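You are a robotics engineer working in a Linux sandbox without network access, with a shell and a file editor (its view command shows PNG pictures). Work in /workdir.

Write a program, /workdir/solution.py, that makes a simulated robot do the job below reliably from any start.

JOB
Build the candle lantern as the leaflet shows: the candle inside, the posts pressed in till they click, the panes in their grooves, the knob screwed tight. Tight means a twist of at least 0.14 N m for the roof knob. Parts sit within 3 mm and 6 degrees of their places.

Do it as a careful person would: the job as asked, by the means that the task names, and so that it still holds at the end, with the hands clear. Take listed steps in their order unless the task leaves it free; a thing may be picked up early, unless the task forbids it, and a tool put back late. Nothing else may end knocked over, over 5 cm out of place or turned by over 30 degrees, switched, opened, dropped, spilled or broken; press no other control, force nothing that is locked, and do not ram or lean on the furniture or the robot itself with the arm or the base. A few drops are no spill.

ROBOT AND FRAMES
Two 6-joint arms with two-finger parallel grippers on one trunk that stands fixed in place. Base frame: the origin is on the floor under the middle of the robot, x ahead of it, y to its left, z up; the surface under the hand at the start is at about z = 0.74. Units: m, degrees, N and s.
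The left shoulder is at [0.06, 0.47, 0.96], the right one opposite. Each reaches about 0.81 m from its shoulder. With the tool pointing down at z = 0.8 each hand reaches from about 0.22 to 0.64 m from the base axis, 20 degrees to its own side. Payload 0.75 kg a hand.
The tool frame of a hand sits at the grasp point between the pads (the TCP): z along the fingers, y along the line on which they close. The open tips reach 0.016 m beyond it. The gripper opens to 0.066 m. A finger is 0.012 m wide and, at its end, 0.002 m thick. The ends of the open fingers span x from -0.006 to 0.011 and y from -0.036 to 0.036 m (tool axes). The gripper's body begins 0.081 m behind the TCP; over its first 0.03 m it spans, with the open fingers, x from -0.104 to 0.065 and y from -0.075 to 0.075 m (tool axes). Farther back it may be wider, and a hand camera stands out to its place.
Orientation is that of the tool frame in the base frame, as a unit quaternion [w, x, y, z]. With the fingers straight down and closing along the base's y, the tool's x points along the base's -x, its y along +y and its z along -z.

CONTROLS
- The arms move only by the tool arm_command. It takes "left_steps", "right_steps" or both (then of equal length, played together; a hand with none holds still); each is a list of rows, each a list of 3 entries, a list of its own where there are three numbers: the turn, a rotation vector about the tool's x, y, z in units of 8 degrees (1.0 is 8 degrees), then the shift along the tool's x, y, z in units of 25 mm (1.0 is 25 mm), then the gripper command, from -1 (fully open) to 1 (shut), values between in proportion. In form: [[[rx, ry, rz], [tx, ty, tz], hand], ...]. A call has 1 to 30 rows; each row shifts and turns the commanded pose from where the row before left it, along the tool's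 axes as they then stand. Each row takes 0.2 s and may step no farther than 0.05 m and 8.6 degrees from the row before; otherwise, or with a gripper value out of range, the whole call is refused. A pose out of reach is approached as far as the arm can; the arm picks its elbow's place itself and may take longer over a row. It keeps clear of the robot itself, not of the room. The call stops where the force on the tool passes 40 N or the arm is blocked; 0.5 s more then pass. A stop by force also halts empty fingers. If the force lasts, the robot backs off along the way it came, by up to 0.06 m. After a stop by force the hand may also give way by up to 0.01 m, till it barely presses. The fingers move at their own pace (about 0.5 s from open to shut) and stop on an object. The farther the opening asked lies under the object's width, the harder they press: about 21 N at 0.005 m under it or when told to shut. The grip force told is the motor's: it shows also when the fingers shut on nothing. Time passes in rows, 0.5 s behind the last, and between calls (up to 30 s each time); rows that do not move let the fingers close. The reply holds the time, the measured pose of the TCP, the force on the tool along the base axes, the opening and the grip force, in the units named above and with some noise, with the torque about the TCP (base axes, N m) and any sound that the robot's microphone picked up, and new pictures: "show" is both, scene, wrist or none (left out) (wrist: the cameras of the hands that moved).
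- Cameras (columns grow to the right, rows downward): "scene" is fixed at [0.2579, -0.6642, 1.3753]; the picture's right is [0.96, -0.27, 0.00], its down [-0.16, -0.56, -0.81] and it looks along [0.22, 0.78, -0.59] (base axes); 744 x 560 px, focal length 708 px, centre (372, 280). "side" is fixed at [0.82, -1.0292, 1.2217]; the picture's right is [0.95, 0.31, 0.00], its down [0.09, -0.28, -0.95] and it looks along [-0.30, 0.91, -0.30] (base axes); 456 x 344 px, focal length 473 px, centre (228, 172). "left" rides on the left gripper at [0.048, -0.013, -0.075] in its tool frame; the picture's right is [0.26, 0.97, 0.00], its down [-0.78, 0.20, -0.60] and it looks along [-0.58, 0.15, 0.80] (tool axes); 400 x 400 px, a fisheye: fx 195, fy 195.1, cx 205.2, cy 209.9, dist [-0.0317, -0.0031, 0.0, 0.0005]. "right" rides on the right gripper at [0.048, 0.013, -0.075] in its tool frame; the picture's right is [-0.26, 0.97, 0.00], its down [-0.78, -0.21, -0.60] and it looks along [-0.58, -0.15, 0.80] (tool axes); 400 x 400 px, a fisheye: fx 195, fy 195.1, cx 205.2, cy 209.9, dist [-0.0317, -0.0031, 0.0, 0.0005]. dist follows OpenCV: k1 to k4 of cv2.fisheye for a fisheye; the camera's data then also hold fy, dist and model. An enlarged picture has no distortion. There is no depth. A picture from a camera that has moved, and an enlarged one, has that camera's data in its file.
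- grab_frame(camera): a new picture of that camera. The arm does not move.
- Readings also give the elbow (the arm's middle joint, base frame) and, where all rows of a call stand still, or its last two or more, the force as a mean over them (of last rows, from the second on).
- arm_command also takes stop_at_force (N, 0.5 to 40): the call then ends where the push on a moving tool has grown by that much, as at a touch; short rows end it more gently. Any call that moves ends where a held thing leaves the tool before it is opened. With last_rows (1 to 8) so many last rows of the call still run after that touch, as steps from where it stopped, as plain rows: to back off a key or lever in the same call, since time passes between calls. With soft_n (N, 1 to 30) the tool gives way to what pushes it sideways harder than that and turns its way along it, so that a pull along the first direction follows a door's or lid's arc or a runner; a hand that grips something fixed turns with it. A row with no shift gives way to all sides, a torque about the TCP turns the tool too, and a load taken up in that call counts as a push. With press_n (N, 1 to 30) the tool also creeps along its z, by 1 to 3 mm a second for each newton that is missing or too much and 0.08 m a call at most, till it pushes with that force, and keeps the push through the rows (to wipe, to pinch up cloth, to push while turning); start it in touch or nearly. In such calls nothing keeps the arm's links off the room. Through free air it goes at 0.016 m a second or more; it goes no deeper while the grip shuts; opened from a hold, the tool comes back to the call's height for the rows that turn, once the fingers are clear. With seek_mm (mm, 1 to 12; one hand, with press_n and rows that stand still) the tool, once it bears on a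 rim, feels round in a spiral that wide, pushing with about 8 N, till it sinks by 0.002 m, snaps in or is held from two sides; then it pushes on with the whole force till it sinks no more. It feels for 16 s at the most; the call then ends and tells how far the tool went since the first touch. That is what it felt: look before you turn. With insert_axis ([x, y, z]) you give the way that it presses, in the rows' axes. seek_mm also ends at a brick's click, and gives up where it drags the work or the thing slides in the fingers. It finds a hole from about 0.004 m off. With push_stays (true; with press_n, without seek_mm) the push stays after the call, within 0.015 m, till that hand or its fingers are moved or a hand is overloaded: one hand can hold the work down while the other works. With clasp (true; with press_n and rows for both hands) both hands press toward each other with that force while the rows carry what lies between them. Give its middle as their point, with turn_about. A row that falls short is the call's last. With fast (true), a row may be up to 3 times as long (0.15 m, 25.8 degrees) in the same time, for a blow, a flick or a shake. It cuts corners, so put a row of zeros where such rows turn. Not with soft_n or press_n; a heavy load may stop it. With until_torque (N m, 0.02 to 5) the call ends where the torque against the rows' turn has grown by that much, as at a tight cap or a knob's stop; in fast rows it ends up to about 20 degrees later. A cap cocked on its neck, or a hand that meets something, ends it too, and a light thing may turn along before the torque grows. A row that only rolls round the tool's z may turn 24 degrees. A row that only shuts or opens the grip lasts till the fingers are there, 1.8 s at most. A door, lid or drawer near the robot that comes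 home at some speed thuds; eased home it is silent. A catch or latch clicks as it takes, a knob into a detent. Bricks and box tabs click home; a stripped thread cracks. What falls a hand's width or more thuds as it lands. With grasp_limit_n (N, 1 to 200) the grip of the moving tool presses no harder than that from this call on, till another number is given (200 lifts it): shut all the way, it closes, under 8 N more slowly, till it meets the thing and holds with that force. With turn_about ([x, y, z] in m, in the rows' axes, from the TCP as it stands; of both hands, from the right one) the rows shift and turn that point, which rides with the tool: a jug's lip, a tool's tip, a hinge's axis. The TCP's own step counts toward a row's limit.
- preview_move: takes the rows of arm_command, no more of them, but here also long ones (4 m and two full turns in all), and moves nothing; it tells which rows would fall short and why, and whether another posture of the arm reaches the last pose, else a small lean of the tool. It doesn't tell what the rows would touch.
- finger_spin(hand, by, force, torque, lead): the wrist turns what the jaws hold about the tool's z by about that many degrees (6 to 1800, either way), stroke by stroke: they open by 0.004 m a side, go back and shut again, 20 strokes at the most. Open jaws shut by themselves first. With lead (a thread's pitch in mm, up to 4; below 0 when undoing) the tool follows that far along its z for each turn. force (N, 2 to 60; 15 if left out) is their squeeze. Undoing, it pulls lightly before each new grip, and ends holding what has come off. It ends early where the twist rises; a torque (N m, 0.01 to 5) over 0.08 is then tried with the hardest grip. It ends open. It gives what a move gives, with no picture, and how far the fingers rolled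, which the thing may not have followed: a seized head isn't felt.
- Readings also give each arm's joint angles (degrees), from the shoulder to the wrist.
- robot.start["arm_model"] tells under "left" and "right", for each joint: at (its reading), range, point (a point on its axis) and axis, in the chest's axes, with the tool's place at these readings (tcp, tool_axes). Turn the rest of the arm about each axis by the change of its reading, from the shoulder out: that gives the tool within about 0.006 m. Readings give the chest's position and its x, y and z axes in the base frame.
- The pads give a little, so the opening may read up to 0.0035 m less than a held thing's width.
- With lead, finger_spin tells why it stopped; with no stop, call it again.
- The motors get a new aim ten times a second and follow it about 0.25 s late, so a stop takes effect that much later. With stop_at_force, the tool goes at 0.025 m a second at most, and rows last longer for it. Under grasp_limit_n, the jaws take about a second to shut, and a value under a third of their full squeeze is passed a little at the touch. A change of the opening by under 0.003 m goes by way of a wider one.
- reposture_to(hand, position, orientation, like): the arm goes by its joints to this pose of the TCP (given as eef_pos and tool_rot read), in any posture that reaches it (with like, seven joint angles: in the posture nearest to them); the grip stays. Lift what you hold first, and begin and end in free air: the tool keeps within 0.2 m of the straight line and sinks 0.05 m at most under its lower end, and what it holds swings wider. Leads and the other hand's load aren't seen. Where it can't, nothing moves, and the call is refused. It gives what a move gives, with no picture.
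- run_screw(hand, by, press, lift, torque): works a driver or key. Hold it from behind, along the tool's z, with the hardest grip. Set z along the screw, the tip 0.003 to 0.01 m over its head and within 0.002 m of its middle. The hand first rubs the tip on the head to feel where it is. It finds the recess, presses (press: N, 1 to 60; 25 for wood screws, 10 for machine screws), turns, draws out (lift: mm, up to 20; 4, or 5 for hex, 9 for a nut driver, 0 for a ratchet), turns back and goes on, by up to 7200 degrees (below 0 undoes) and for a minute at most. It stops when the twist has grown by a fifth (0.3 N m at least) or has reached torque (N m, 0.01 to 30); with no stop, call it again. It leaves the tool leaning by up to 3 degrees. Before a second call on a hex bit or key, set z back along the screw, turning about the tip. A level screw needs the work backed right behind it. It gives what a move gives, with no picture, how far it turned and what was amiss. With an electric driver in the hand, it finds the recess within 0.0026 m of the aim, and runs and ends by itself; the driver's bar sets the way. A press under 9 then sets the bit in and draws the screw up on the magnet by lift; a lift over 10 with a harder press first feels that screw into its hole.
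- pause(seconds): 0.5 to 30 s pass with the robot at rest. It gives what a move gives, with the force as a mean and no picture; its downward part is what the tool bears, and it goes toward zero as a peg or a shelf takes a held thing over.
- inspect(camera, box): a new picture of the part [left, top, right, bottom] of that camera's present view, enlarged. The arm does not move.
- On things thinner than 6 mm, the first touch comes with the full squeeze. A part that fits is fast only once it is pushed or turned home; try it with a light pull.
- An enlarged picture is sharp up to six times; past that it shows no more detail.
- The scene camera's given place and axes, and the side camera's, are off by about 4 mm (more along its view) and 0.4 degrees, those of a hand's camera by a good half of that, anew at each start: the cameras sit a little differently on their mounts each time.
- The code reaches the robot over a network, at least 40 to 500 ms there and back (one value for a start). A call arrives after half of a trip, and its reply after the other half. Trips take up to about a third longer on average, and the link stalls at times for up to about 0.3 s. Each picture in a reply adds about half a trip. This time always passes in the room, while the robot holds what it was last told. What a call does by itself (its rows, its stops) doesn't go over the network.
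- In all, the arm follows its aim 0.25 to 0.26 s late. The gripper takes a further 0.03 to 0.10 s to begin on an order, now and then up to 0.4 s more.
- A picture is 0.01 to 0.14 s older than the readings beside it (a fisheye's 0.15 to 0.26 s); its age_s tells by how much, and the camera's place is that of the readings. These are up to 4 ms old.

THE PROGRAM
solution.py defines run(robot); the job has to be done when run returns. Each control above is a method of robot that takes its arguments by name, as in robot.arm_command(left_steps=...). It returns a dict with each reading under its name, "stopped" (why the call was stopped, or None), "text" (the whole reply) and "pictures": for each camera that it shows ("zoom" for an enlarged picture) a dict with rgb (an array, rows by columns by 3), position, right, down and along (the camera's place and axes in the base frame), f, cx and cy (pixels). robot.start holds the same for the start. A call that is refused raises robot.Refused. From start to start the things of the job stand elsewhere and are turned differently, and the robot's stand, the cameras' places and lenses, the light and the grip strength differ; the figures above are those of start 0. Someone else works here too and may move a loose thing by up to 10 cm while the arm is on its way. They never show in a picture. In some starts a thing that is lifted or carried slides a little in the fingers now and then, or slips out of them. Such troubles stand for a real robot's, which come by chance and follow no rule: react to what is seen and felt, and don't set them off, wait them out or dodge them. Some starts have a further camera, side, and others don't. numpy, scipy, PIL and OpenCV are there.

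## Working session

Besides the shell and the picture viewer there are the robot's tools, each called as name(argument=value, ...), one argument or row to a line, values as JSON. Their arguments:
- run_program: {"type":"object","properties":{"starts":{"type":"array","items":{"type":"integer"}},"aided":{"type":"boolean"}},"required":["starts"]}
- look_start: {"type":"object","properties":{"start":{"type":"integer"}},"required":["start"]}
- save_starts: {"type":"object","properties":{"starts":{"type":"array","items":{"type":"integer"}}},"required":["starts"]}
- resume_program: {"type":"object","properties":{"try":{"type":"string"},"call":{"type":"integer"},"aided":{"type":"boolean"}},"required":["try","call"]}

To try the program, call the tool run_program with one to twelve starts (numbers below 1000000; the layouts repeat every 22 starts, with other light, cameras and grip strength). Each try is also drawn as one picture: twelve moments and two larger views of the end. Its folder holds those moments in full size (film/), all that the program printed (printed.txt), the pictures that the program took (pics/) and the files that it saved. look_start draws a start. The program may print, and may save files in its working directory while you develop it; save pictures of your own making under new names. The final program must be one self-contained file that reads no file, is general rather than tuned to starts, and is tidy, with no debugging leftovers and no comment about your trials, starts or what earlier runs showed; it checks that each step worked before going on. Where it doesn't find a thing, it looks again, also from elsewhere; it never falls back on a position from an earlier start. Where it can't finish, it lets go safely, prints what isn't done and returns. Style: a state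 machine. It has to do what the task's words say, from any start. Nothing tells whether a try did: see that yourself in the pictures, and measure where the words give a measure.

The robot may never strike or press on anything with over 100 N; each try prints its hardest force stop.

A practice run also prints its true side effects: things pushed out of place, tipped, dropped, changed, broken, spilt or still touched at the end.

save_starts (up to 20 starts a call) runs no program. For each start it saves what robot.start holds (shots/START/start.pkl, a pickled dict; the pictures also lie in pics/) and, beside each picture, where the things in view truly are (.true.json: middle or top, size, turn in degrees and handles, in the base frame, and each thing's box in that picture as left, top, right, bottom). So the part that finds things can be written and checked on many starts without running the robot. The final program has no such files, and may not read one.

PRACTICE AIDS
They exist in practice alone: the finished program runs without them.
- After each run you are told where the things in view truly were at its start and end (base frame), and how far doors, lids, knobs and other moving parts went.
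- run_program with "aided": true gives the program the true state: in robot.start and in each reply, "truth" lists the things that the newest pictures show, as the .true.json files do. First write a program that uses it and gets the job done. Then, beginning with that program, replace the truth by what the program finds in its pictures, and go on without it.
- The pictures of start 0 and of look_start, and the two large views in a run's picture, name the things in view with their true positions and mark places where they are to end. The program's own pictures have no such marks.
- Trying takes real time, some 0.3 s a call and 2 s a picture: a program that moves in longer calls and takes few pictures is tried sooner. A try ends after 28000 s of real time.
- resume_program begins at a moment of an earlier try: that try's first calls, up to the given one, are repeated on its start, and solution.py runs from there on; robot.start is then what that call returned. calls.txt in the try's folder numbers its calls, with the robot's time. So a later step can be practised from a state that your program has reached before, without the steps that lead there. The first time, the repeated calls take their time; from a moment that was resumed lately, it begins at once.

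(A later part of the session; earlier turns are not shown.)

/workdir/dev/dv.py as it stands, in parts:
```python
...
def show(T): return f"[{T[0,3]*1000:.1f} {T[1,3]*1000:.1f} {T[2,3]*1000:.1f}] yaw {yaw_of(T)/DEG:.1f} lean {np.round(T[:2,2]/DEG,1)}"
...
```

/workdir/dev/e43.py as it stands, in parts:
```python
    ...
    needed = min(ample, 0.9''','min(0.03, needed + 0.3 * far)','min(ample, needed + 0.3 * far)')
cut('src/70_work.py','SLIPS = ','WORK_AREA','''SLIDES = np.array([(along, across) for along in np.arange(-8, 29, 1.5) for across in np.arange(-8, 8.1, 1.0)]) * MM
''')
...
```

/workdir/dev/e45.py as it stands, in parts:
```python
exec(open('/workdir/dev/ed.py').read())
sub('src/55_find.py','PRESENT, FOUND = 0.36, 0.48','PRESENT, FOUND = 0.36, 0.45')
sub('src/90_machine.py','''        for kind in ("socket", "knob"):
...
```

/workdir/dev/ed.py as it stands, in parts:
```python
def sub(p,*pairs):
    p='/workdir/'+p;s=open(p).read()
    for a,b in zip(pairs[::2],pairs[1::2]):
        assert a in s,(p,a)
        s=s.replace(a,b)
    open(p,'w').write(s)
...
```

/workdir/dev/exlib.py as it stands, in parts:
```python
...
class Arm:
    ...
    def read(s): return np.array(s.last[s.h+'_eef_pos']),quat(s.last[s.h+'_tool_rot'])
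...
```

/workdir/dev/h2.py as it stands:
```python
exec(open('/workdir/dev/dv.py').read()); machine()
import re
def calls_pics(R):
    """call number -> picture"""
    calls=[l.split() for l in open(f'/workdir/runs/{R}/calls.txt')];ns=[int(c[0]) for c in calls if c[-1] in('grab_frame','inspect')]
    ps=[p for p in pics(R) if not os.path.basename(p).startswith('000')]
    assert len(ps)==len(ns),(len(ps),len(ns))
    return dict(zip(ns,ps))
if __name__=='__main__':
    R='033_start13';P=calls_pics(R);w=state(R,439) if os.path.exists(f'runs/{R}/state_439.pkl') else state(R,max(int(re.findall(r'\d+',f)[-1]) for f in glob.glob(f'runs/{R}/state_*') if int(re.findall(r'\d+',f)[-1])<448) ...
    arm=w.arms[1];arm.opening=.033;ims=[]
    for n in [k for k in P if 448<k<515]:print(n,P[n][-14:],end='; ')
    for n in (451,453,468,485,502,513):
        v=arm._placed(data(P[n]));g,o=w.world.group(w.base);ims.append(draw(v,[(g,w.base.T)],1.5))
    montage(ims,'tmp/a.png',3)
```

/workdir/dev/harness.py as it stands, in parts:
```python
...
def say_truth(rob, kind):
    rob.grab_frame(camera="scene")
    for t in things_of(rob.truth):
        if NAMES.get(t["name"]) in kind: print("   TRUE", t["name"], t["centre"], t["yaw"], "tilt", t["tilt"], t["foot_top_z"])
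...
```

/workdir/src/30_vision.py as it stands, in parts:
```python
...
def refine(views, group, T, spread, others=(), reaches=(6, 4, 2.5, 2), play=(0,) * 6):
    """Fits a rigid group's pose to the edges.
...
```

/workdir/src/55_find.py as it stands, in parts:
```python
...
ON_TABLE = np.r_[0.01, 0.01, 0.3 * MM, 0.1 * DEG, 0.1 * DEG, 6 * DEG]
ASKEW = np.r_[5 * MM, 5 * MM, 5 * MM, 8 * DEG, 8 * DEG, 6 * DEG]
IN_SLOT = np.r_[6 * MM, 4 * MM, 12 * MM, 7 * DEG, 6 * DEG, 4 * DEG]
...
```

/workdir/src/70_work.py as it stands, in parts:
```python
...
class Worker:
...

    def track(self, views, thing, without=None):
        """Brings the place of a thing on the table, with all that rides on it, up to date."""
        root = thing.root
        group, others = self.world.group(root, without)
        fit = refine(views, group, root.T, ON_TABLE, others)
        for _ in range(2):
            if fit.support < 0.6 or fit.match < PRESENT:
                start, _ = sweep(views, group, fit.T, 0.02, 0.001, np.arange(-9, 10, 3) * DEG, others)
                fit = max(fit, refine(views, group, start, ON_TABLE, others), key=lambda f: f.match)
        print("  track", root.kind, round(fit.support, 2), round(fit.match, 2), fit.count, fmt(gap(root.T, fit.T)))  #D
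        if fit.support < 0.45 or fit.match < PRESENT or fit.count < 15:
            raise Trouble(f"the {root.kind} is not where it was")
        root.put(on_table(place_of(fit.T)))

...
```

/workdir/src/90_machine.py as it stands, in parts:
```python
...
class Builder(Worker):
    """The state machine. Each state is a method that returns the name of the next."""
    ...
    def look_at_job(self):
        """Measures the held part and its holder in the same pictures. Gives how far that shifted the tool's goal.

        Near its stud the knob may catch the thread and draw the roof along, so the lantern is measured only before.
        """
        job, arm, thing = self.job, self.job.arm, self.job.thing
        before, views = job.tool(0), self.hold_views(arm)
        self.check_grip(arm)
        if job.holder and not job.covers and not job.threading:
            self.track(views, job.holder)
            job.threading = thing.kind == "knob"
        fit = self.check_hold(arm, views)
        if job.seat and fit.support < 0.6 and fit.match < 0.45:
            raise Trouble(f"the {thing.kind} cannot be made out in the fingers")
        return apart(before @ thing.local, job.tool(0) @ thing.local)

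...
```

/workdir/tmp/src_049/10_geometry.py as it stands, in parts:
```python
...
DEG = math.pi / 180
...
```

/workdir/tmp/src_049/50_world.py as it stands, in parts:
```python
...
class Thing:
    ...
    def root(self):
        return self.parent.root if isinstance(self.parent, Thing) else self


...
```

```bash
cd /workdir; cat src/60_plan.py; cat dev/dv.py
```

```text
# ---------------------------------------------------------------- grasps and paths

class Grip:
    """How a part is held and set in (mm, degrees, N).

    width: across the pads; height: of the pinch on the part; depth: of the pinch along the fingers from the TCP;
    folds: the part's symmetry about its axis; play: how much wider the fingers open; sink: how far the part slides
    into its seat, under that push; spots: where it may be pinched, the deeper the better; twists: of the pads against
    its faces; lead: how far ahead of the spot leaning fingers stand, so that their low corners lie on it.
    """

    def __init__(self, width, height, depth, folds, play, sink=0, push=0, spots=((0, 0, 0),), twists=(0,), steepest=40,
                 lead=0):
        self.width, self.height, self.depth, self.sink = width * MM, height * MM, depth * MM, sink * MM
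        self.push, self.lead = push, lead * MM
        self.turns = np.arange(folds) * 2 * math.pi / folds
        self.pitches = [pitch * DEG for pitch in (0, 10, 20, 30, 40, 45, 50) if pitch <= steepest]
        self.ways = [pose(np.array(spot) * MM, rot_z(twist * DEG)) for spot in spots for twist in twists]
        self.opening = min(FULL_OPENING, self.width + play * MM)

    def holds(self, opening):
        return max(0.8 * MM, self.width - 4.5 * MM) < opening < self.width + 3 * MM

    def tool(self, pitch, way):
        """The tool's pose in the part's frame."""
        corner = max(0.0, self.depth - 0.009) * math.sin(pitch)
        reach = self.depth + max(0.0, pitch - 40 * DEG) * 0.02
        ahead = self.lead if pitch else 0.0
        return way @ pose((ahead, 0, self.height + corner), pointing(0, pitch)) @ pose((0, 0, -reach))


ROUND = 18
EASE = 10 * DEG
GRIPS = {
    "socket": Grip(46, 12.5, 12, ROUND, play=14, sink=RECESS_DEPTH, push=6),
    "candle": Grip(39, 37, 2, ROUND, play=18, sink=13, push=6, steepest=50),
    "post": Grip(18, 72, 2, 4, play=12, sink=TENON, push=14),
    "pane": Grip(3, 72, 2, 2, play=15, sink=POST_TOP, push=5, spots=((2, 0, 0), (11, 0, 4), (11, 0, 8), (11, 0, 12))),
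    "frame": Grip(22, 7.5, 11, 4, play=14, sink=9, push=8, spots=((0, -44, 0), (0, 44, 0))),
    "roof": Grip(34, 46, 8, 4, play=18, sink=SPIGOT, push=7, twists=(0, 45)),
    "knob": Grip(26.6, 14.5, 8, 2 * ROUND, play=16, sink=12, push=4, steepest=50),
}
HANDLES = {
    "base": Grip(42.3, 20.5, 16, 4, play=12, push=6, spots=((0, -44.85, 0), (0, 44.85, 0)), lead=5),
    "post": Grip(18, 56, 2, 4, play=12, steepest=20),
    "pane": Grip(3, 56, 6, 2, play=13),
}


class Carry:
    """A planned move of a part: the arm, the tool's pose in the part's frame, and where the part is to go."""

    def __init__(self, merit, thing, grip, arm, pitch, grasp, goal):
        self.merit, self.thing, self.grip = merit, thing, grip
        self.arm, self.pitch, self.grasp, self.goal = arm, pitch, grasp, goal


def spun(T, angle):
    return T @ pose(R=rot_z(angle))


def best_stance(arm, tools, rise, opening, obstacles, above=0.0):
    """Of the tool poses, the one with the most reach to spare and room around it, up to rise above it.

    Returns its merit, from 0 to 1, and its number, or None if none has a merit above the given one.
    """
    ranked = []
    for k, T in enumerate(tools):
        slack = min(arm.slack(T), arm.slack(lifted(T, rise)))
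        if slack > 0:
            sideways = abs(arm.joints(T)[5]) / math.pi
            ranked.append((min(1.0, 0.3 + slack / (28 * DEG)) * (1 - 0.25 * sideways ** 2), k))
    best = None
    for ease, k in sorted(ranked, reverse=True):
        room = 1.0
        for height in (0.0, 0.025, 0.06):
            if ease * room > above:
                hand = arm.hand_solids(lifted(tools[k], height), opening)
                room = min(room, (clearance(hand[:2], obstacles) + 0.001) / 0.012,
                           (min(clearance(hand[2:], obstacles), room_clearance(hand[2:])) - 0.003) / 0.016)
        if ease * room > above:
            above, best = ease * room, (ease * room, k)
    return best


def plan_carry(world, arms, thing, goals, sink=0.0, pitches=None, beside=(), drag=False):
    """The best way to take the thing to one of the goals; beside are things that the fingers may come near.

    With drag, the thing is a handle: it keeps its turn, and what it stands in comes along.
    """
    grip = (HANDLES if drag else GRIPS)[thing.kind]
    here = world.solids([thing, *beside])
    there = world.solids([*world.members(thing.root), *beside]) if drag else here
    best = None
    for pitch in grip.pitches if pitches is None else pitches:
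        for arm in arms:
            for way in grip.ways:
                liking = (1 - 0.5 * pitch - 10 * way[0, 3]) * (1 - 30 * way[2, 3])
                liking *= 0.75 ** thing.failures.count((arm, pitch))
                tool = grip.tool(pitch, way)
                grasps = [spun(np.eye(4), angle) @ tool for angle in grip.turns]
                for choice in np.arange(len(grasps)).reshape((-1, 1) if drag else (1, -1)):
                    floor = (best.merit if best else 0.03) / liking
                    take = best_stance(arm, [thing.T @ grasps[k] for k in choice], 0.03, grip.opening, here, floor)
                    if take is None:
                        continue
                    ends = [spun(goal, angle) for goal in goals for angle in grip.turns[choice]]
                    leave = best_stance(arm, [end @ tool for end in ends], sink + 0.02, grip.opening, there, floor)
                    if leave is not None:
                        k = choice[take[1]]
                        best = Carry(min(take[0], leave[0]) * liking, thing, grip, arm, pitch, grasps[k],
                                     spun(ends[leave[1]], -grip.turns[k]))
    return best


def within_reach(arm, T, ease=0.0):
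    """T, drawn toward the shoulder as far as the arm needs, and so far again that its elbow has that ease."""
    for _ in range(60):
        q = arm.joints(T)
        if q[2] > JOINT_LOW[2] + ease and q[1] < JOINT_HIGH[1]:
            break
        T = shifted(T, unit((arm.shoulder[:3, 3] - T[:3, 3]) * (1, 1, 0)) * 0.004)
    return T


def plan_path(world, arm, goal, pace):
    """Joint angles that lead up, over and down to goal, no higher than the things in the way demand."""
    start = arm.tool
    held = [thing for thing in world.things if thing.root.parent is arm]
    obstacles = world.solids(held)

    def room(T):
        bodies = arm.hand_solids(T, arm.asked if not held else arm.opening)
        bodies += [(thing.shape, T @ inv(start) @ thing.T) for thing in held]
        return min(clearance(bodies, obstacles), room_clearance(bodies))

    ample = 0.048 if held and arm.held.kind in ("candle", "post", "pane") else 0.03
    needed = min(ample, 0.9 * max(room(start), 0.01), 0.9 * max(room(goal), 0.01))
    best = None
    for height in np.arange(min(start[2, 3], goal[2, 3]), 1.13, 0.025):
        up, down = (within_reach(arm, lifted(T, max(0.0, height - T[2, 3])), EASE) for T in (start, goal))
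        first, last = arm.joints(up), arm.joints(down)
        count = 1 + int(max(norm(up[:3, 3] - down[:3, 3]) / pace, np.abs(last - first).max() / (4 * pace)))
        shares = (1 - np.cos(np.linspace(0, math.pi, count + 3)[1:])) / 4 + np.linspace(0, 0.5, count + 3)[1:]
        over = [first + (last - first) * share for share in shares]
        spare = 1.0
        for q, share in zip(over, shares):
            far = min(share, 1 - share) * norm(up[:3, 3] - down[:3, 3])
            spare = min(spare, room(arm.tool_at(q)) - min(ample, needed + 0.3 * far))
            if spare < (best[0] if best else -1.0):
                break
        else:
            best = (spare, arm.line(start, up, pace) + over + arm.line(down, goal, 0.6 * pace))
            if spare >= 0:
                break
    return best[1] if best else arm.line(start, goal, 0.6 * pace)


# ---------------------------------------------------------------- laying out the work

SHOULDERS = np.array([[0.06, 0.47], [0.06, -0.47]])
UPRIGHT_REACH = 0.551
RACK_SHIFT, RACK_TURN = 0.037, 21 * DEG
ASIDE_COSTS = {"socket": 1.0, "candle": 1.2, "knob": 0.7, "frame": 2.2, "roof": 3.5}
HAUL_COST, RIGHT_HAND_COST, BARRED = 1.3, 3.0, 100.0


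class Haul:
    """A way (x, y, yaw) on which to drag a thing over the table, and the parts that stand on it."""

    def __init__(self, thing, way, blockers, cost):
        self.thing, self.way, self.blockers, self.cost = thing, way, blockers, cost
        self.stays = np.allclose(way[0], way[-1])
        self.goal = on_table(way[-1])
        self.carry = None


def footprint(thing):
    return apply(thing.T, np.vstack([thing.shape.points[::4], thing.shape.corners]))[:, :2]


def gaps(places, shape, thing):
    if np.linalg.norm(places[..., :2] - thing.T[:2, 3], axis=-1).min() > shape.radius + thing.shape.radius + 0.04:
        return np.full(places.shape[:-1], 0.04)
    return box_distances(places, shape, footprint(thing)).min(-1)


def edge_spare(world, places, shape):
    """How far the shape at each place keeps from the table's near edge."""
    hx, hy, _ = shape.corners.max(0)
    return places[..., 0] - hx * np.abs(np.cos(places[..., 2])) - hy * np.abs(np.sin(places[..., 2])) - world.edge


def wrist_distance(centres, yaws):
    """How far from the left shoulder the wrist is when a pane that stands so is held with a fair lean."""
    lean = 0.085 * np.stack([np.cos(yaws), np.sin(yaws)], axis=-1)
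    return np.minimum(*(np.linalg.norm(centres + side * lean - SHOULDERS[0], axis=-1) for side in (-1, 1)))


def reach_cost(spare, ample):
    return np.maximum(ample - spare, 0) / 0.016 + np.maximum(0.004 - spare, 0) / 0.002


def site_costs(world, places, leeway=0.0):
    """How hard it is for the arms to build with the base at each place."""
    xy, yaw = places[..., :2], places[..., 2]
    left, right = (np.linalg.norm(xy - shoulder, axis=-1) for shoulder in SHOULDERS)
    spare = [UPRIGHT_REACH - np.minimum(left, right), 0.695 - right, edge_spare(world, places, SHAPES["base"]) + 0.024]
    for a in yaw + np.arange(4).reshape(-1, *[1] * yaw.ndim) * math.pi / 2:
        spare.append(0.57 - wrist_distance(xy + POST_SPAN * MM * np.stack([np.sin(a), -np.cos(a)], axis=-1), a))
    return reach_cost(np.min(spare, axis=0) + leeway, 0.028) + RIGHT_HAND_COST * (left > UPRIGHT_REACH + leeway)


def ranked_hauls(world, thing, ends, bows, costs, room):
    """The cheapest hauls along bowed ways to those ends. The first end is where the thing stands."""
    start = place_of(thing.T)
    share = np.linspace(0, 1, 9)[:, None, None]
    across = (ends - start)[:, [1, 0, 2]] * (1, -1, 0) * bows[:, None]
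    ways = (start + (ends - start) * share + across * 4 * share * (1 - share)).transpose(1, 0, 2)
    moves = np.arange(len(ends)) > 0
    costs = costs + moves * (HAUL_COST + np.abs(bows) + 3 * np.linalg.norm((ends - start) * (1, 1, 0.1), axis=1))
    costs += BARRED * (moves & (np.linalg.norm((ends - start) * (1, 1, 0.09), axis=1) < 0.016))
    blocked = {}
    for other in world.roots():
        if other is not thing:
            near = gaps(ways, thing.shape, other)
            blocked[other] = moves & ((near.min(1) < np.minimum(0.012, near[:, 0] - 0.002)) | (near[:, -1] < room))
            costs += np.where(blocked[other], ASIDE_COSTS.get(other.kind, BARRED),
                              moves * np.maximum(2.2 * room - near[:, -1], 0) * 15)
    return [Haul(thing, ways[k], [other for other in blocked if blocked[other][k]], costs[k])
            for k in np.argsort(costs)[:30] if k == 0 or costs[k] < BARRED]


def base_hauls(world):
    """Ways to sites where a hand, best the left one, can stand upright over the lantern and both hands reach it."""
    base = world.one("base")
    start = place_of(base.T)
    grid = np.array(np.meshgrid(np.arange(0.31, 0.48, 0.01), np.arange(-0.09, 0.16, 0.01),
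                                start[2] + np.arange(-45, 46, 15) * DEG, np.arange(-0.3, 0.31, 0.15))).reshape(4, -1).T
    costs = site_costs(world, grid[:, :3])
    easy = (costs < 1) | ((costs >= RIGHT_HAND_COST) & (costs < RIGHT_HAND_COST + 1))
    grid = np.vstack([np.r_[start, 0], grid[easy]])
    costs = site_costs(world, grid[:, :3], leeway=0.007 * (np.arange(len(grid)) == 0))
    return ranked_hauls(world, base, grid[:, :3], grid[:, 3], costs, 0.017)


def rack_ends(world, rack, shifts, turns):
    """Where the rack stands, and places that it may take: those so shifted and turned from its home."""
    start, home = place_of(rack.T), place_of(rack.home)
    ends = np.array([(x, y, turn_) for x, y in shifts for turn_ in turns]) + home
    ends[:, 2] = start[2] + wrap(ends[:, 2] - start[2])
    return np.vstack([start, ends[edge_spare(world, ends, rack.shape) > -0.012]]), home


def pane_rack_hauls(world):
    """Ways that bring the farthest pane in the rack within the left arm's reach."""
    rack = world.one("pane rack")
    steps = np.arange(-0.036, 0.037, 0.006)
    ends, home = rack_ends(world, rack, [(x, y) for x in steps for y in steps if math.hypot(x, y) < RACK_SHIFT],
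                           np.linspace(-RACK_TURN, RACK_TURN, 15))
    across = np.stack([-np.sin(ends[:, 2]), np.cos(ends[:, 2])], axis=-1)
    spare = np.min([np.ones(len(ends))] + [0.592 - wrist_distance(ends[:, :2] + across * pane.local[1, 3], ends[:, 2])
                                           for pane in world.children(rack)], axis=0)
    strays = np.square(np.c_[ends[:, :2] - home[:2], wrap(ends[:, 2] - home[2])] / (RACK_SHIFT, RACK_SHIFT, RACK_TURN))
    costs = reach_cost(spare, 0.024) + 0.3 * strays.sum(1)
    return ranked_hauls(world, rack, ends, np.zeros(len(ends)), costs, 0.005)


def post_rack_hauls(world):
    """Shifts of the post rack, ranked by how well they make room for the base and the pane rack."""
    rack, base = world.one("post rack"), world.one("base")
    if apart(rack.T, rack.home) > RACK_SHIFT / 2:
        return []
    shifts = [RACK_SHIFT * np.array([math.cos(a), math.sin(a)]) for a in np.arange(12) * math.pi / 6]
    ends, _ = rack_ends(world, rack, shifts, [0.0])
    hauls = ranked_hauls(world, rack, ends, np.zeros(len(ends)), np.zeros(len(ends)), 0.008)
    before, least = (rack.T, base.T), math.inf
    for haul in hauls:
        if haul.cost + HAUL_COST < least:
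            rack.put(haul.goal)
            site = base_hauls(world)[0]
            base.put(site.goal)
            haul.cost += site.cost + pane_rack_hauls(world)[0].cost
            least = min(least, haul.cost)
            rack.put(before[0])
            base.put(before[1])
        else:
            haul.cost = math.inf
    return sorted(hauls, key=lambda haul: haul.cost)


def pull_share(arm, way):
    """How much of the way leads toward the shoulder. The soft arm pulls far better than it pushes sideways."""
    steps = np.diff(way[:, :2], axis=0)
    inward = sum(step @ unit(arm.shoulder[:2, 3] - place) for step, place in zip(steps, way[:, :2]))
    return inward / max(0.05, np.linalg.norm(steps, axis=1).sum())


def plan_haul(world, arms, hauls):
    """The first of the hauls for which a hand finds a good hold; None if staying is better."""
    for haul in hauls:
        if haul.stays:
            break
        thing = haul.thing
        move = haul.goal @ inv(thing.T)
        carries = [plan_carry(world, [arm], handle, [move @ handle.T], beside=haul.blockers, drag=True)
                   for arm in arms for handle in ([thing] if thing.kind == "base" else world.children(thing))]
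        haul.carry = max((carry for carry in carries if carry and carry.merit > 0.15), default=None,
                         key=lambda carry: carry.merit + (thing.kind == "base") * 1.5 * pull_share(carry.arm, haul.way))
        if haul.carry:
            return haul
    return None


def free_spots(world, thing, kept=None):
    """Poses on bare table with finger room for the thing, off the way of a haul that is to be kept free."""
    half = thing.shape.corners[:, :2].max()
    places = np.array(np.meshgrid(np.arange(world.edge + 0.012 + half, 0.64, 0.02), np.arange(half - 0.26, 0.45, 0.02),
                                  [yaw_of(thing.T)])).reshape(3, -1).T
    others = [other for other in world.roots() if other is not thing]
    free = np.all([gaps(places, thing.shape, other) > 0.02 for other in others], axis=0)
    free &= box_distances(places, thing.shape, world.clutter).min(-1, initial=1.0) > 0.025
    ways = [(other.shape, place_of(other.T)[None]) for other in others]
    for shape, way in ways + ([(kept.thing.shape, kept.way)] if kept else []):
        free &= box_distances(way, shape, places).min(0) > half + 0.03
    return [on_table(place) for place in places[free]]


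def plan_relay(world, arms, thing, spots):
    """A carry to one of the spots, the earlier in the list the better."""
    best = None
    for arm in arms:
        near = [T for T in spots if apart(T, arm.shoulder) < 0.68]
        for first in range(0, min(len(near), 60), 6):
            carry = plan_carry(world, [arm], thing, near[first:first + 6])
            if carry and (best is None or carry.merit > best.merit + 0.05):
                best = carry
            if carry and carry.merit > 0.5 - first / 60:
                break
    return best


def awkwardness(arms, T, site, room):
    """How far a spot lies out of easy reach, too near to the table's edge, or within that room round the site."""
    far = min(apart(T, arm.shoulder) for arm in arms)
    return max(0.0, far - 0.56) + max(0.0, room - apart(T, site)) + max(0.0, 0.29 - T[0, 3])


def plan_aside(world, arms, thing, kept):
    """A carry out of the way of a haul, to a free spot nearby from which the thing can be taken again later."""
    site = kept.goal if kept.thing.kind == "base" else world.one("base").T
    room = 0.0 if thing.kind in ("socket", "candle") else 0.18
    spots = free_spots(world, thing, kept)
    spots.sort(key=lambda T: apart(T, thing.T) + 3 * awkwardness(arms, T, site, room))
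    return plan_relay(world, arms, thing, spots)


def plan_handover(world, arms, thing, taker):
    """A carry to a free spot where the taker gets a better hold of the thing."""
    base = world.one("base")
    spots = sorted((T for T in free_spots(world, thing) if apart(T, thing.T) > 0.03),
                   key=lambda T: apart(T, thing.T) + 3 * max(0.0, 0.17 - apart(T, base.T)))
    for reach in (0.56, 0.67):
        carry = plan_relay(world, arms, thing, [T for T in spots if 0.25 < apart(T, taker.shoulder) < reach])
        if carry:
            return carry
    return None


def plan_righting(world, arms, thing):
    """A carry that turns a toppled part about the line of the pads and lets it go where it will come to stand.

    One that stands on its head is laid on its side first; one that lies awkwardly is first laid down elsewhere.
    """
    grip, obstacles, site, tilt = GRIPS[thing.kind], world.solids([thing]), world.one("base").T, thing.shape.tilt
    pinch, rest = apply(thing.shape.stance, (0, 0, grip.height)), math.pi / 2 * (tilt > 2)
    spots = sorted(free_spots(world, thing), key=lambda T: apart(T, thing.T) + 3 * awkwardness(arms, T, site, 0.17))
    best = Carry(0.01, thing, grip, None, None, None, None)
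    for (left, liking), arm, lean, roll in itertools.product(
            ((rest, 1.0), (rest + 10 * DEG, 0.9), (rest + 20 * DEG, 0.6), (tilt, 0.1)),
            arms, np.arange(-40, 51, 10) * DEG, (0, math.pi)):
        grasp = pose(pinch, pointing(0, -lean) @ rot_z(roll)) @ pose((0, 0, -max(grip.depth + 0.002, 0.020 - pinch[2])))
        take = abs(tilt - lean - left) < 52 * DEG and best_stance(arm, [thing.T @ grasp], 0.03, grip.opening, obstacles)
        stance = SHAPES[thing.kind].toppled(left).stance @ inv(thing.shape.stance)
        near = [T for T in spots if take and (left < 0.5 or 0.3 < apart(T, arm.shoulder) < 0.5)]
        for first in range(0, len(near), 20):
            share = liking * (1 - first / 300) * 0.75 ** thing.failures.count((arm, lean))
            ends = [upright(*T[:3, 3], arm.heading_to(T[:3, 3]) + way * DEG) @ stance
                    for T in near[first:first + 20:2] for way in (0, -25, 25, -50, 50)]
            if take[0] * share <= best.merit:
                break
            leave = best_stance(arm, [end @ grasp for end in ends], 0.02, grip.opening, obstacles, best.merit / share)
            if leave:
                best = Carry(min(take[0], leave[0]) * share, thing, grip, arm, lean, grasp, ends[leave[1]])
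    return best if best.arm else None
import glob,json,pickle,os,sys
for _f in sorted(glob.glob('/workdir/src/[1-8]*.py')): exec(compile(open(_f).read(),_f,'exec'))
np.set_printoptions(precision=4,suppress=True,linewidth=200)
sys.path.insert(0,'/workdir')
from montage import montage
def load(p):
    p=p[:-4] if p.endswith('.png') else p
    d=json.load(open(p+'.json'));d['rgb']=cv2.imread(p+'.png')[:,:,::-1].copy();return View(d)
NAMES={'lantern base':'base','candle socket':'socket','red pillar candle':'candle','amber glass pane':'pane','top frame':'frame','lantern roof':'roof','lantern post':'post','roof knob':'knob','post rack':'post rack','pane rack':'pane rack'}
def truth_of(things):
    out={}
    for t in things:
        if t['name'] in NAMES:
            n=NAMES[t['name']];z=t['foot_top_z'][0]+(TENON*MM if n=='post' else 0)
            out.setdefault(n,[]).append(upright(t['centre'][0],t['centre'][1],z,t['yaw']*DEG))
    return out
def truth(s):
    L=[]
    for f in glob.glob(f'/workdir/shots/{s}/pics/*.true.json'):
        for t in json.load(open(f))['things']:
            if not any(t['name']==u['name'] and t['centre']==u['centre'] for u in L): L.append(t)
    return truth_of(L)
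def G(n): return [(SHAPES[n],np.eye(4))]
def draw(view,items,scale=2,others=(),crop=False):
    im=cv2.resize(view.rgb[:,:,::-1],None,fx=scale,fy=scale,interpolation=cv2.INTER_CUBIC);allp=[]
    for k,(g,T) in enumerate(items):
        o=Outline(view,g,T,list(others)+[(s,T2@l) for j,(g2,T2) in enumerate(items) if j!=k for s,l in g2])
        for p in o.pixels:
            q=(p+0.5)*scale-0.5;allp.append(q);cv2.circle(im,tuple(np.rint(q*16).astype(int)),16,[(255,255,0),(0,255,0),(255,0,255),(255,80,80)][k%4],-1,cv2.LINE_AA,4)
    if crop and allp:
        a=np.maximum(np.min(allp,0)-25,0).astype(int);b=(np.max(allp,0)+25).astype(int);im=im[a[1]:b[1],a[0]:b[0]]
    return im
def show(T): return f"[{T[0,3]*1000:.1f} {T[1,3]*1000:.1f} {T[2,3]*1000:.1f}] yaw {yaw_of(T)/DEG:.1f} lean {np.round(T[:2,2]/DEG,1)}"
def grid(view,g,T,r=0.02,st=0.001,blur=1.5,yaws=(0,)):
    a=np.arange(-r,r+1e-9,st);best=None
    for y in yaws:
        T0=T@pose(R=rot_z(y*DEG));P=np.array([shifted(T0,(x,yy,0)) for x in a for yy in a]);s=Outline(view,g,T0).scores(P,blur)
        if best is None or s.max()>best[0]: best=(s.max(),P[s.argmax()])
    return best[1]
class FakeRobot:
    def __init__(s,start): s.start=pickle.load(open(f'/workdir/shots/{start}/start.pkl','rb'))
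def world_from(tr,noise=0,rng=np.random.default_rng(0)):
    w=World();common=np.r_[rng.normal(0,3*noise,2),0]
    def nz(T): return nudged(shifted(T,common),np.r_[rng.normal(0,noise,2),0,0,0,rng.normal(0,noise*8)])
    for n in tr:
        if n not in('post','pane'): w.one(n).put(nz(pose((*tr[n][0][:2,3],TABLE),tr[n][0][:3,:3])));w.one(n).home=w.one(n).T
    w.edge=.255
    return w
def fmt(g): return f"{np.round(g[:3]*1000,2)} {np.round(g[3:]/DEG,2)}"
def state(run,n):
    class U(pickle.Unpickler):
        def persistent_load(s,pid): return (TOPPLED[pid[1][0]][pid[1][1]] if isinstance(pid[1],tuple) else SHAPES[pid[1]]) if pid[0]=="shape" else globals()[pid[1]]
    return U(open(f'/workdir/runs/{run}/state_{n}.pkl','rb')).load()
def data(p):
    p=p[:-4] if p.endswith('.png') else p
    d=json.load(open(p+'.json'));d['rgb']=cv2.imread(p+'.png')[:,:,::-1].copy();return d
def machine():
    g=globals();src=''.join(l for l in open('/workdir/src/90_machine.py') if not l.rstrip().endswith('#D'));exec(compile(src,'90','exec'),g)
def pics(run,cam=None):
    """pictures in order of the calls that took them"""
    return [f for f in sorted(glob.glob(f'/workdir/runs/{run}/pics/*.png'),key=lambda f:int(os.path.basename(f).split('_')[0])) if cam is None or cam in os.path.basename(f)]
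```

```bash
cd /workdir; sed -n 514,580p runs/053_start285/log.txt | cut -c1-170; cat dev/q9.py; ls runs/053_start285/state_* | tr '\n' ' ' | sed 's#runs/053_start285/##g'
```

```text
  plan frame seat 0.99 left [467.7 459.2 758.5] yaw 0.0 lean [0. 0.] -> [394.0 102.8 884.5] yaw 0.0 lean [0. 0.]
  track frame 0.9 0.66 212 [-1.4  -0.89  0.75] [-0.01 -0.    0.06]
  other post rack 0.76 27
    settle 2 [-1.3  0.5 -1.5] [ -1. -47.  96.  -3.  39.   9.] [-0.18  1.06 -0.35 -0.45 -0.37  0.26] [ 4.7  0.6 -1.5]
    settle 3 [ 0.4  0.3 -0.4] [ -1. -47.  96.  -3.  39.   9.] [-0.19  1.04 -0.36 -0.48 -0.3   0.28] [ 2.9 -0.6 -0.5]
  pinch frame miss [ 0.4  0.3 -0.4] opening 21.0
  hold 0.92 0.64 148 [ 0.27  0.48 -1.45] [0.05 0.13 0.04] 21.0
-- carry #508 t=962.5
-- align #509 t=968.6
  track base 0.72 0.45 270 [-0.27 -0.86  0.03] [ 0.01 -0.01 -0.18]
  hold 0.95 0.67 148 [-0.23  0.18 -1.48] [ 0.06 -0.07 -0.05] 21.0
    settle 2 [-1.1  0.7  0.3] [-47. -47.  63.  -3.  71. -28.] [-0.1   1.07  0.25  0.42 -0.38 -0.11] [ 6.3 -7.2 -1.1]
  track base 0.79 0.5 246 [ 0.01  0.12 -0.04] [-0.   -0.03 -0.12]
  hold 0.94 0.72 149 [ 0.27  0.35 -1.43] [ 0.11 -0.06 -0.03] 21.0
    settle 2 [-0.8  0.5 -1.2] [-47. -47.  64.  -3.  71. -28.] [-0.08  0.95  0.28  0.37 -0.4  -0.11] [ 1.9 -2.5 -0.2]
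    settle 3 [-0.4 -0.   0.2] [-47. -47.  64.  -3.  71. -28.] [-0.06  0.96  0.3   0.35 -0.45 -0.1 ] [ 3.1 -2.2 -1.9]
  aligned 0.41 [-0.35 -0.04  0.18] off [ 0.33  0.14 14.82] [-0.15 -0.03  0.05]
-- insert #516 t=976.2
  lower 0.0 push None: [ 1.1  -0.27  9.81] [-0.34 -0.51 -0.01] [-0.3  0.9  7.9] 21.0
  lower 0.0 push 8: [ 1.91 -0.43  9.25] [-0.43 -0.75  0.1 ] [-1.6  3.2 21.5] 21.0
retry: frame 1
-- align #519 t=983.2
  track base 0.73 0.47 229 [-0.3  -0.28  0.14] [-0.01  0.01  3.83]
  hold 0.93 0.7 149 [ 0.3   0.32 -2.  ] [0.27 0.44 0.03] 21.0
  track base 0.69 0.44 236 [-0.38  0.25  0.09] [-0.    0.01  0.81]
  hold 0.93 0.7 149 [ 0.26  0.26 -2.11] [0.25 0.35 0.04] 21.0
    settle 2 [-0.   0.  -0.2] [-47. -48.  65.  -2.  70. -34.] [-0.07  1.12  0.41  0.3  -0.52  0.03] [ 4.8 -4.9 -0.8]
  aligned 0.45 [-0.02  0.02 -0.16] off [ 0.02 -0.02 15.16] [-0.02 -0.13  0.29]
-- insert #524 t=988.5
  lower 0.0 push None: [ 2.33 -1.39  8.45] [-0.56 -0.72  0.22] [-1.3  1.4  4.1] 21.0
  lower 0.0 push 8: [ 2.45 -0.95  5.76] [-0.58 -0.6   0.2 ] [-3.4  3.4 13.8] 21.3
retry: frame 2
-- align #527 t=995.6
  track base 0.66 0.42 238 [-0.09 -1.78  0.04] [-0.01  0.01 -0.76]
  hold 0.49 0.48 162 [-0.57  1.39  0.3 ] [-0.17  0.82  0.97] 21.0
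   slid? 0.77 0.62 [-0.96  0.13 -5.34] [0.75 7.25 0.16]
  easiest 1 (np.float64(0.9895294073468988), 0)
  track base 0.82 0.52 393 [1.61 3.24 0.08] [-0.03  0.05 -3.43]
  hold 0.85 0.71 149 [0.13 0.23 0.82] [ 0.32 -0.1   0.03] 21.0
    settle 2 [ 0.8 -0.3 -0.5] [-49. -51.  70.   3.  63. -33.] [-0.01  0.92  0.55  0.33 -0.43  0.02] [ 1.2 -1.9 -1.9]
  track base 0.84 0.54 258 [-0.7  -0.4   0.09] [0.03 0.   0.12]
  hold 0.86 0.68 150 [-0.06 -0.07  0.67] [ 0.33 -0.09  0.06] 21.0
    settle 2 [-0.1  0.2 -0.6] [-49. -51.  71.   3.  62. -33.] [ 0.    0.83  0.45  0.26 -0.45  0.14] [-0.5 -0.1 -2.4]
  aligned 0.47 [-0.11  0.18 -0.61] off [ 0.93 -2.2  15.61] [-0.16 -0.03 -0.21]
-- insert #535 t=1004.7
  lower 0.0 push None: [ 3.31 -3.41 11.41] [-0.18 -0.85 -0.26] [-3.1  2.4 11.2] 21.0
  lower 0.0 push 8: [ 2.97 -3.03  1.52] [-0.03 -0.35 -0.17] [-1.   0.4 15.3] 19.7
  lower -5.0 push 8: [ 3.46 -3.13  1.43] [-0.22 -0.84 -0.09] [-0.3  0.7 20. ] 19.7
-- release #538 t=1012.9
  track base 0.74 0.42 431 [0.09 0.12 0.02] [ 0.03 -0.02  0.13]
  seated 0.5 222 [-2.92 -1.58  2.83] [5.4  3.12 0.17] match 0.33
release: the frame does not sit right
== state 542 recover t=1017.2 cpu=107
  review base 0.43 4460 [ 0.28 -0.73  0.56] [ 0.22  0.14 -0.77]
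  review roof 0.62 2102 [ 0.45 -0.56 -0.59] [ 0.03  0.02 -0.23]
  review post rack 0.56 392 [ 0.05 -0.16  0.05] [ 0.01 -0.03 -0.35]
  review pane rack 0.6 1397 [-0.11 -1.17 -0.4 ] [-0.01 -0.03  0.09]
  review knob 0.51 623 [ 0.57  0.47 -0.12] [-0. -0.  0.]
  seek frame 0.51 1253 [ 3.64 -1.53  5.53] [1.37 2.29 1.36]
audit: the frame is out of its seat
  search frame 0.36/0.32 [460.2 -308.1 740.3] yaw 1.1 lean [-0. -0.]
  seek frame 0.51 1253 [ 3.64 -1.53  5.53] [1.37 2.29 1.36]
  find frame [(0.36, None), (0.68, 'base')]
== state 561 decide t=1056.8 cpu=114
-- fetch #561 t=1056.8
  plan frame seat 0.99 left [397.3 97.6 893.5] yaw 75.8 lean [0.5 0.3] -> [394.6 102.8 884.5] yaw -26.6 lean [0. 0.]
  track base 0.82 0.56 560 [0.3  0.8  0.71] [-0.02  0.03  0.23]
exec(open('/workdir/dev/h2.py').read().split("if __name__")[0])
import io,contextlib
cases=pickle.load(open('tmp/frame_cases.pkl','rb'))
def swollen(shape,m):
    s=copy.copy(shape);s.solids=[p-np.array([0,0,0,m]) for p in shape.solids];s.radius+=m;return s
res={}
for R,n0,looks,after,retries in cases:
    w=state(R,n0)
    if not hasattr(w.world,'clutter'): w.world.clutter=np.zeros((0,2))
    with contextlib.redirect_stdout(io.StringIO()): w.decide()
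    job=w.job;arm=job.arm;fr=job.thing;B0=w.base.T.copy();hold=inv(job.carry.grasp)
    arm.opening=job.carry.grip.opening
    va=arm._placed(data(after));fr.put(job.goal,w.base)
    ft=refine([va],alone(fr),fr.T,np.r_[4*MM,4*MM,2*MM,3*DEG,3*DEG,3*DEG],w.world.solids([fr]))
    if ft.support<.7: continue
    truth_=ft.T
    arm.opening=.021
    vs=[arm._placed(data(p)) for p in looks];held=[]
    for v in vs:
        arm.q=v.q;fr.put(arm.tool@hold,arm);held.append(firm_fit([v],fr.shape,hold,arm.tool,w.world.solids([fr])).T)
    out={}
    for name,skip,m,only,sx,sy in(('now',(),0,9,10,6),('y.1',(),0,9,10,.1),('y.04',(),0,9,10,.04),('x.3y.04',(),0,9,.3,.04),('x.1y.04',(),0,9,.1,.04),('nc y.04',('candle','socket'),0,9,10,.04),('nc x.3y.04',('candle','socket'),0,9,.3,.04),('nc x.1y.04',('candle','socket'),0,9,.1,.04)):
        T=B0
        for v,H in list(zip(vs,held))[:only]:
            w.base.put(T)
            mem=[t for t in w.world.members(w.base) if t.kind not in skip and (t.kind!='pane' or 'P' in skip)]
            g=[(t.shape,inv(T)@t.T) for t in mem];o=w.world.solids(mem+[fr])+[(swollen(fr.shape,m),H)]
            f=refine([v],g,T,np.r_[sx*MM,sx*MM,ON_TABLE[2:5],sy*DEG],o);T=on_table(place_of(f.T))
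        d=gap(truth_,T@job.local);e=np.hypot(*d[:2])+abs(d[5])*.062*.7
        res.setdefault(name,[]).append((d[0]*1e3,d[1]*1e3,d[5]/DEG,e*1e3,retries,job.carry.pitch/DEG))
for k,v in res.items():
    v=np.array(v);print(k.ljust(11),len(v),'xy',np.percentile(np.hypot(v[:,0],v[:,1]),[50,75,90,100]).round(2),'yaw',np.percentile(abs(v[:,2]),[50,75,90,100]).round(2),'e',np.percentile(v[:,3],[50,75,90,100]).round(2),'retry',v[v[:,4]>0,3].round(1))
state_1005.pkl state_101.pkl state_1021.pkl state_1127.pkl state_148.pkl state_168.pkl state_189.pkl state_214.pkl state_238.pkl state_260.pkl state_287.pkl state_326.pkl state_355.pkl state_369.pkl state_401.pkl state_431.pkl state_465.pkl state_48.pkl state_499.pkl state_542.pkl state_561.pkl state_67.pkl state_671.pkl state_704.pkl state_785.pkl state_804.pkl state_831.pkl state_85.pkl state_851.pkl state_905.pkl state_925.pkl state_979.pkl 
```

```bash
cd /workdir; cat > tmp/e.py <<'EOF'
exec(open('/workdir/dev/ed.py').read())
sub('src/70_work.py',
'def track(self, views, thing, without=None):','def track(self, views, thing, without=None, spread=ON_TABLE):',
'''        fit = refine(views, group, root.T, ON_TABLE, others)
        for _ in range(2):''','''        fit = refine(views, group, root.T, spread, others)
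        for _ in range(2):''')
sub('src/55_find.py','ASKEW = np.r_','UNTURNED = np.r_[ON_TABLE[:5], 0.1 * DEG]\nASKEW = np.r_')
sub('src/90_machine.py',
'''        Near its stud the knob may catch the thread and draw the roof along, so the lantern is measured only before.
''','''        The frame hides too much of the lantern for its turn to show. Near its stud the knob may catch the thread and
        draw the roof along, so the lantern is measured only before.
''',
'self.track(views, job.holder)\n            job.threading','self.track(views, job.holder, spread=UNTURNED if thing.kind == "frame" else ON_TABLE)\n            job.threading')
EOF
python3 tmp/e.py; cat build.py; cat dev/y2.py; ls dev/*harness* dev/h*.py; cat > dev/z1.py <<'EOF'
def RESUME(w): return "decide"
_decide = Builder.decide
def decide(self):
    if self.seats[-3].part: say_truth(self.robot, ["frame"]); return None
    return _decide(self)
Builder.decide = decide
EOF
python3 build.py dev/z1.py 053_start285 499
```

```text
"""build.py [experiment.py [run_dir call]] : writes solution.py"""
import glob,sys,base64
s=''.join(open(f).read() for f in sorted(glob.glob('/workdir/src/*.py')))
if len(sys.argv)>1:
    s+=open('/workdir/dev/harness.py').read()
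    if len(sys.argv)>2:
        s+="import base64\nSTATE=base64.b64decode(%r)\nCALL=%s\n"%(base64.b64encode(open(f'/workdir/runs/{sys.argv[2]}/state_{sys.argv[3]}.pkl','rb').read()),sys.argv[3])
    else: s+="STATE=None\nCALL=0\n"
    s+=open(sys.argv[1]).read()
if len(sys.argv)==1: s=''.join(l for l in s.splitlines(True) if not l.rstrip().endswith('#D'))
compile(s,'solution.py','exec')
open('/workdir/solution.py','w').write(s)

dev/h1.py
dev/h2.py
dev/h3.py
dev/harness.py
dev/harness.py
```

resume_program(
  try="053_start285",
  call=499,
)

```text
start 285: the program ran to its end; ended at 983 s after 22 calls; force stops 0; side effects: none; picture: runs/054_start285/film.png
truly, at the start (base frame, m): lantern base middle [0.633, -0.087, 0.752], turned 166.0 degrees; candle socket middle [0.424, 0.13, 0.748], turned 162.0 degrees; red pillar candle middle [0.332, 0.039, 0.771], turned 107.0 degrees; amber glass pane middle [0.529, 0.279, 0.796], turned -98.0 degrees; amber glass pane middle [0.571, 0.273, 0.796], turned -98.0 degrees; amber glass pane middle [0.611, 0.267, 0.796], turned -98.0 degrees; amber glass pane middle [0.648, 0.262, 0.796], turned -98.0 degrees; top frame middle [0.455, -0.115, 0.746], turned -9.0 degrees; lantern roof middle [0.58, 0.095, 0.772], turned -111.0 degrees; lantern post middle [0.402, 0.311, 0.809], turned -116.0 degrees; lantern post middle [0.376, 0.257, 0.809], turned -116.0 degrees; lantern post middle [0.456, 0.285, 0.809], turned -116.0 degrees; lantern post middle [0.429, 0.231, 0.809], turned -116.0 degrees; roof knob middle [0.704, 0.235, 0.751], turned -3.0 degrees; post rack middle [0.416, 0.271, 0.75], turned -116.0 degrees; pane rack middle [0.59, 0.27, 0.752], turned -98.0 degrees
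truly, at the end (base frame, m): lantern base middle [0.386, 0.06, 0.752], turned 163.0 degrees; candle socket middle [0.387, 0.059, 0.768], turned -179.0 degrees; red pillar candle middle [0.387, 0.059, 0.794], turned 111.0 degrees; amber glass pane middle [0.429, 0.046, 0.814], turned -107.0 degrees; amber glass pane middle [0.374, 0.017, 0.814], turned -17.0 degrees; amber glass pane middle [0.399, 0.101, 0.814], turned -17.0 degrees; amber glass pane middle [0.344, 0.072, 0.814], turned -107.0 degrees; top frame middle [0.387, 0.059, 0.872], turned -107.0 degrees; lantern roof middle [0.58, 0.095, 0.772], turned -111.0 degrees; lantern post middle [0.416, 0.005, 0.814], turned -107.0 degrees; lantern post middle [0.441, 0.089, 0.814], turned -107.0 degrees; lantern post middle [0.331, 0.03, 0.814], turned -107.0 degrees; lantern post middle [0.357, 0.114, 0.814], turned -107.0 degrees; roof knob middle [0.704, 0.235, 0.751], turned -3.0 degrees; post rack middle [0.411, 0.273, 0.75], turned -115.0 degrees; pane rack middle [0.574, 0.274, 0.752], turned -85.0 degrees
Traceback (most recent call last):
  File "solution.py", line 2614, in run
    if STATE: rob.n = CALL; w = und
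^^^^^^^
  File "solution.py", line 2545, in say_truth
    for t in things_of(rob.truth):
             ~~~~~~~~~^^^^^^^^^^^
  File "solution.py", line 2542, in things_of
    def things_of(t): return t["things"] if isinstance(t, dict) else t
                             ~^^^^^^^^^^
KeyError: 'things'
```

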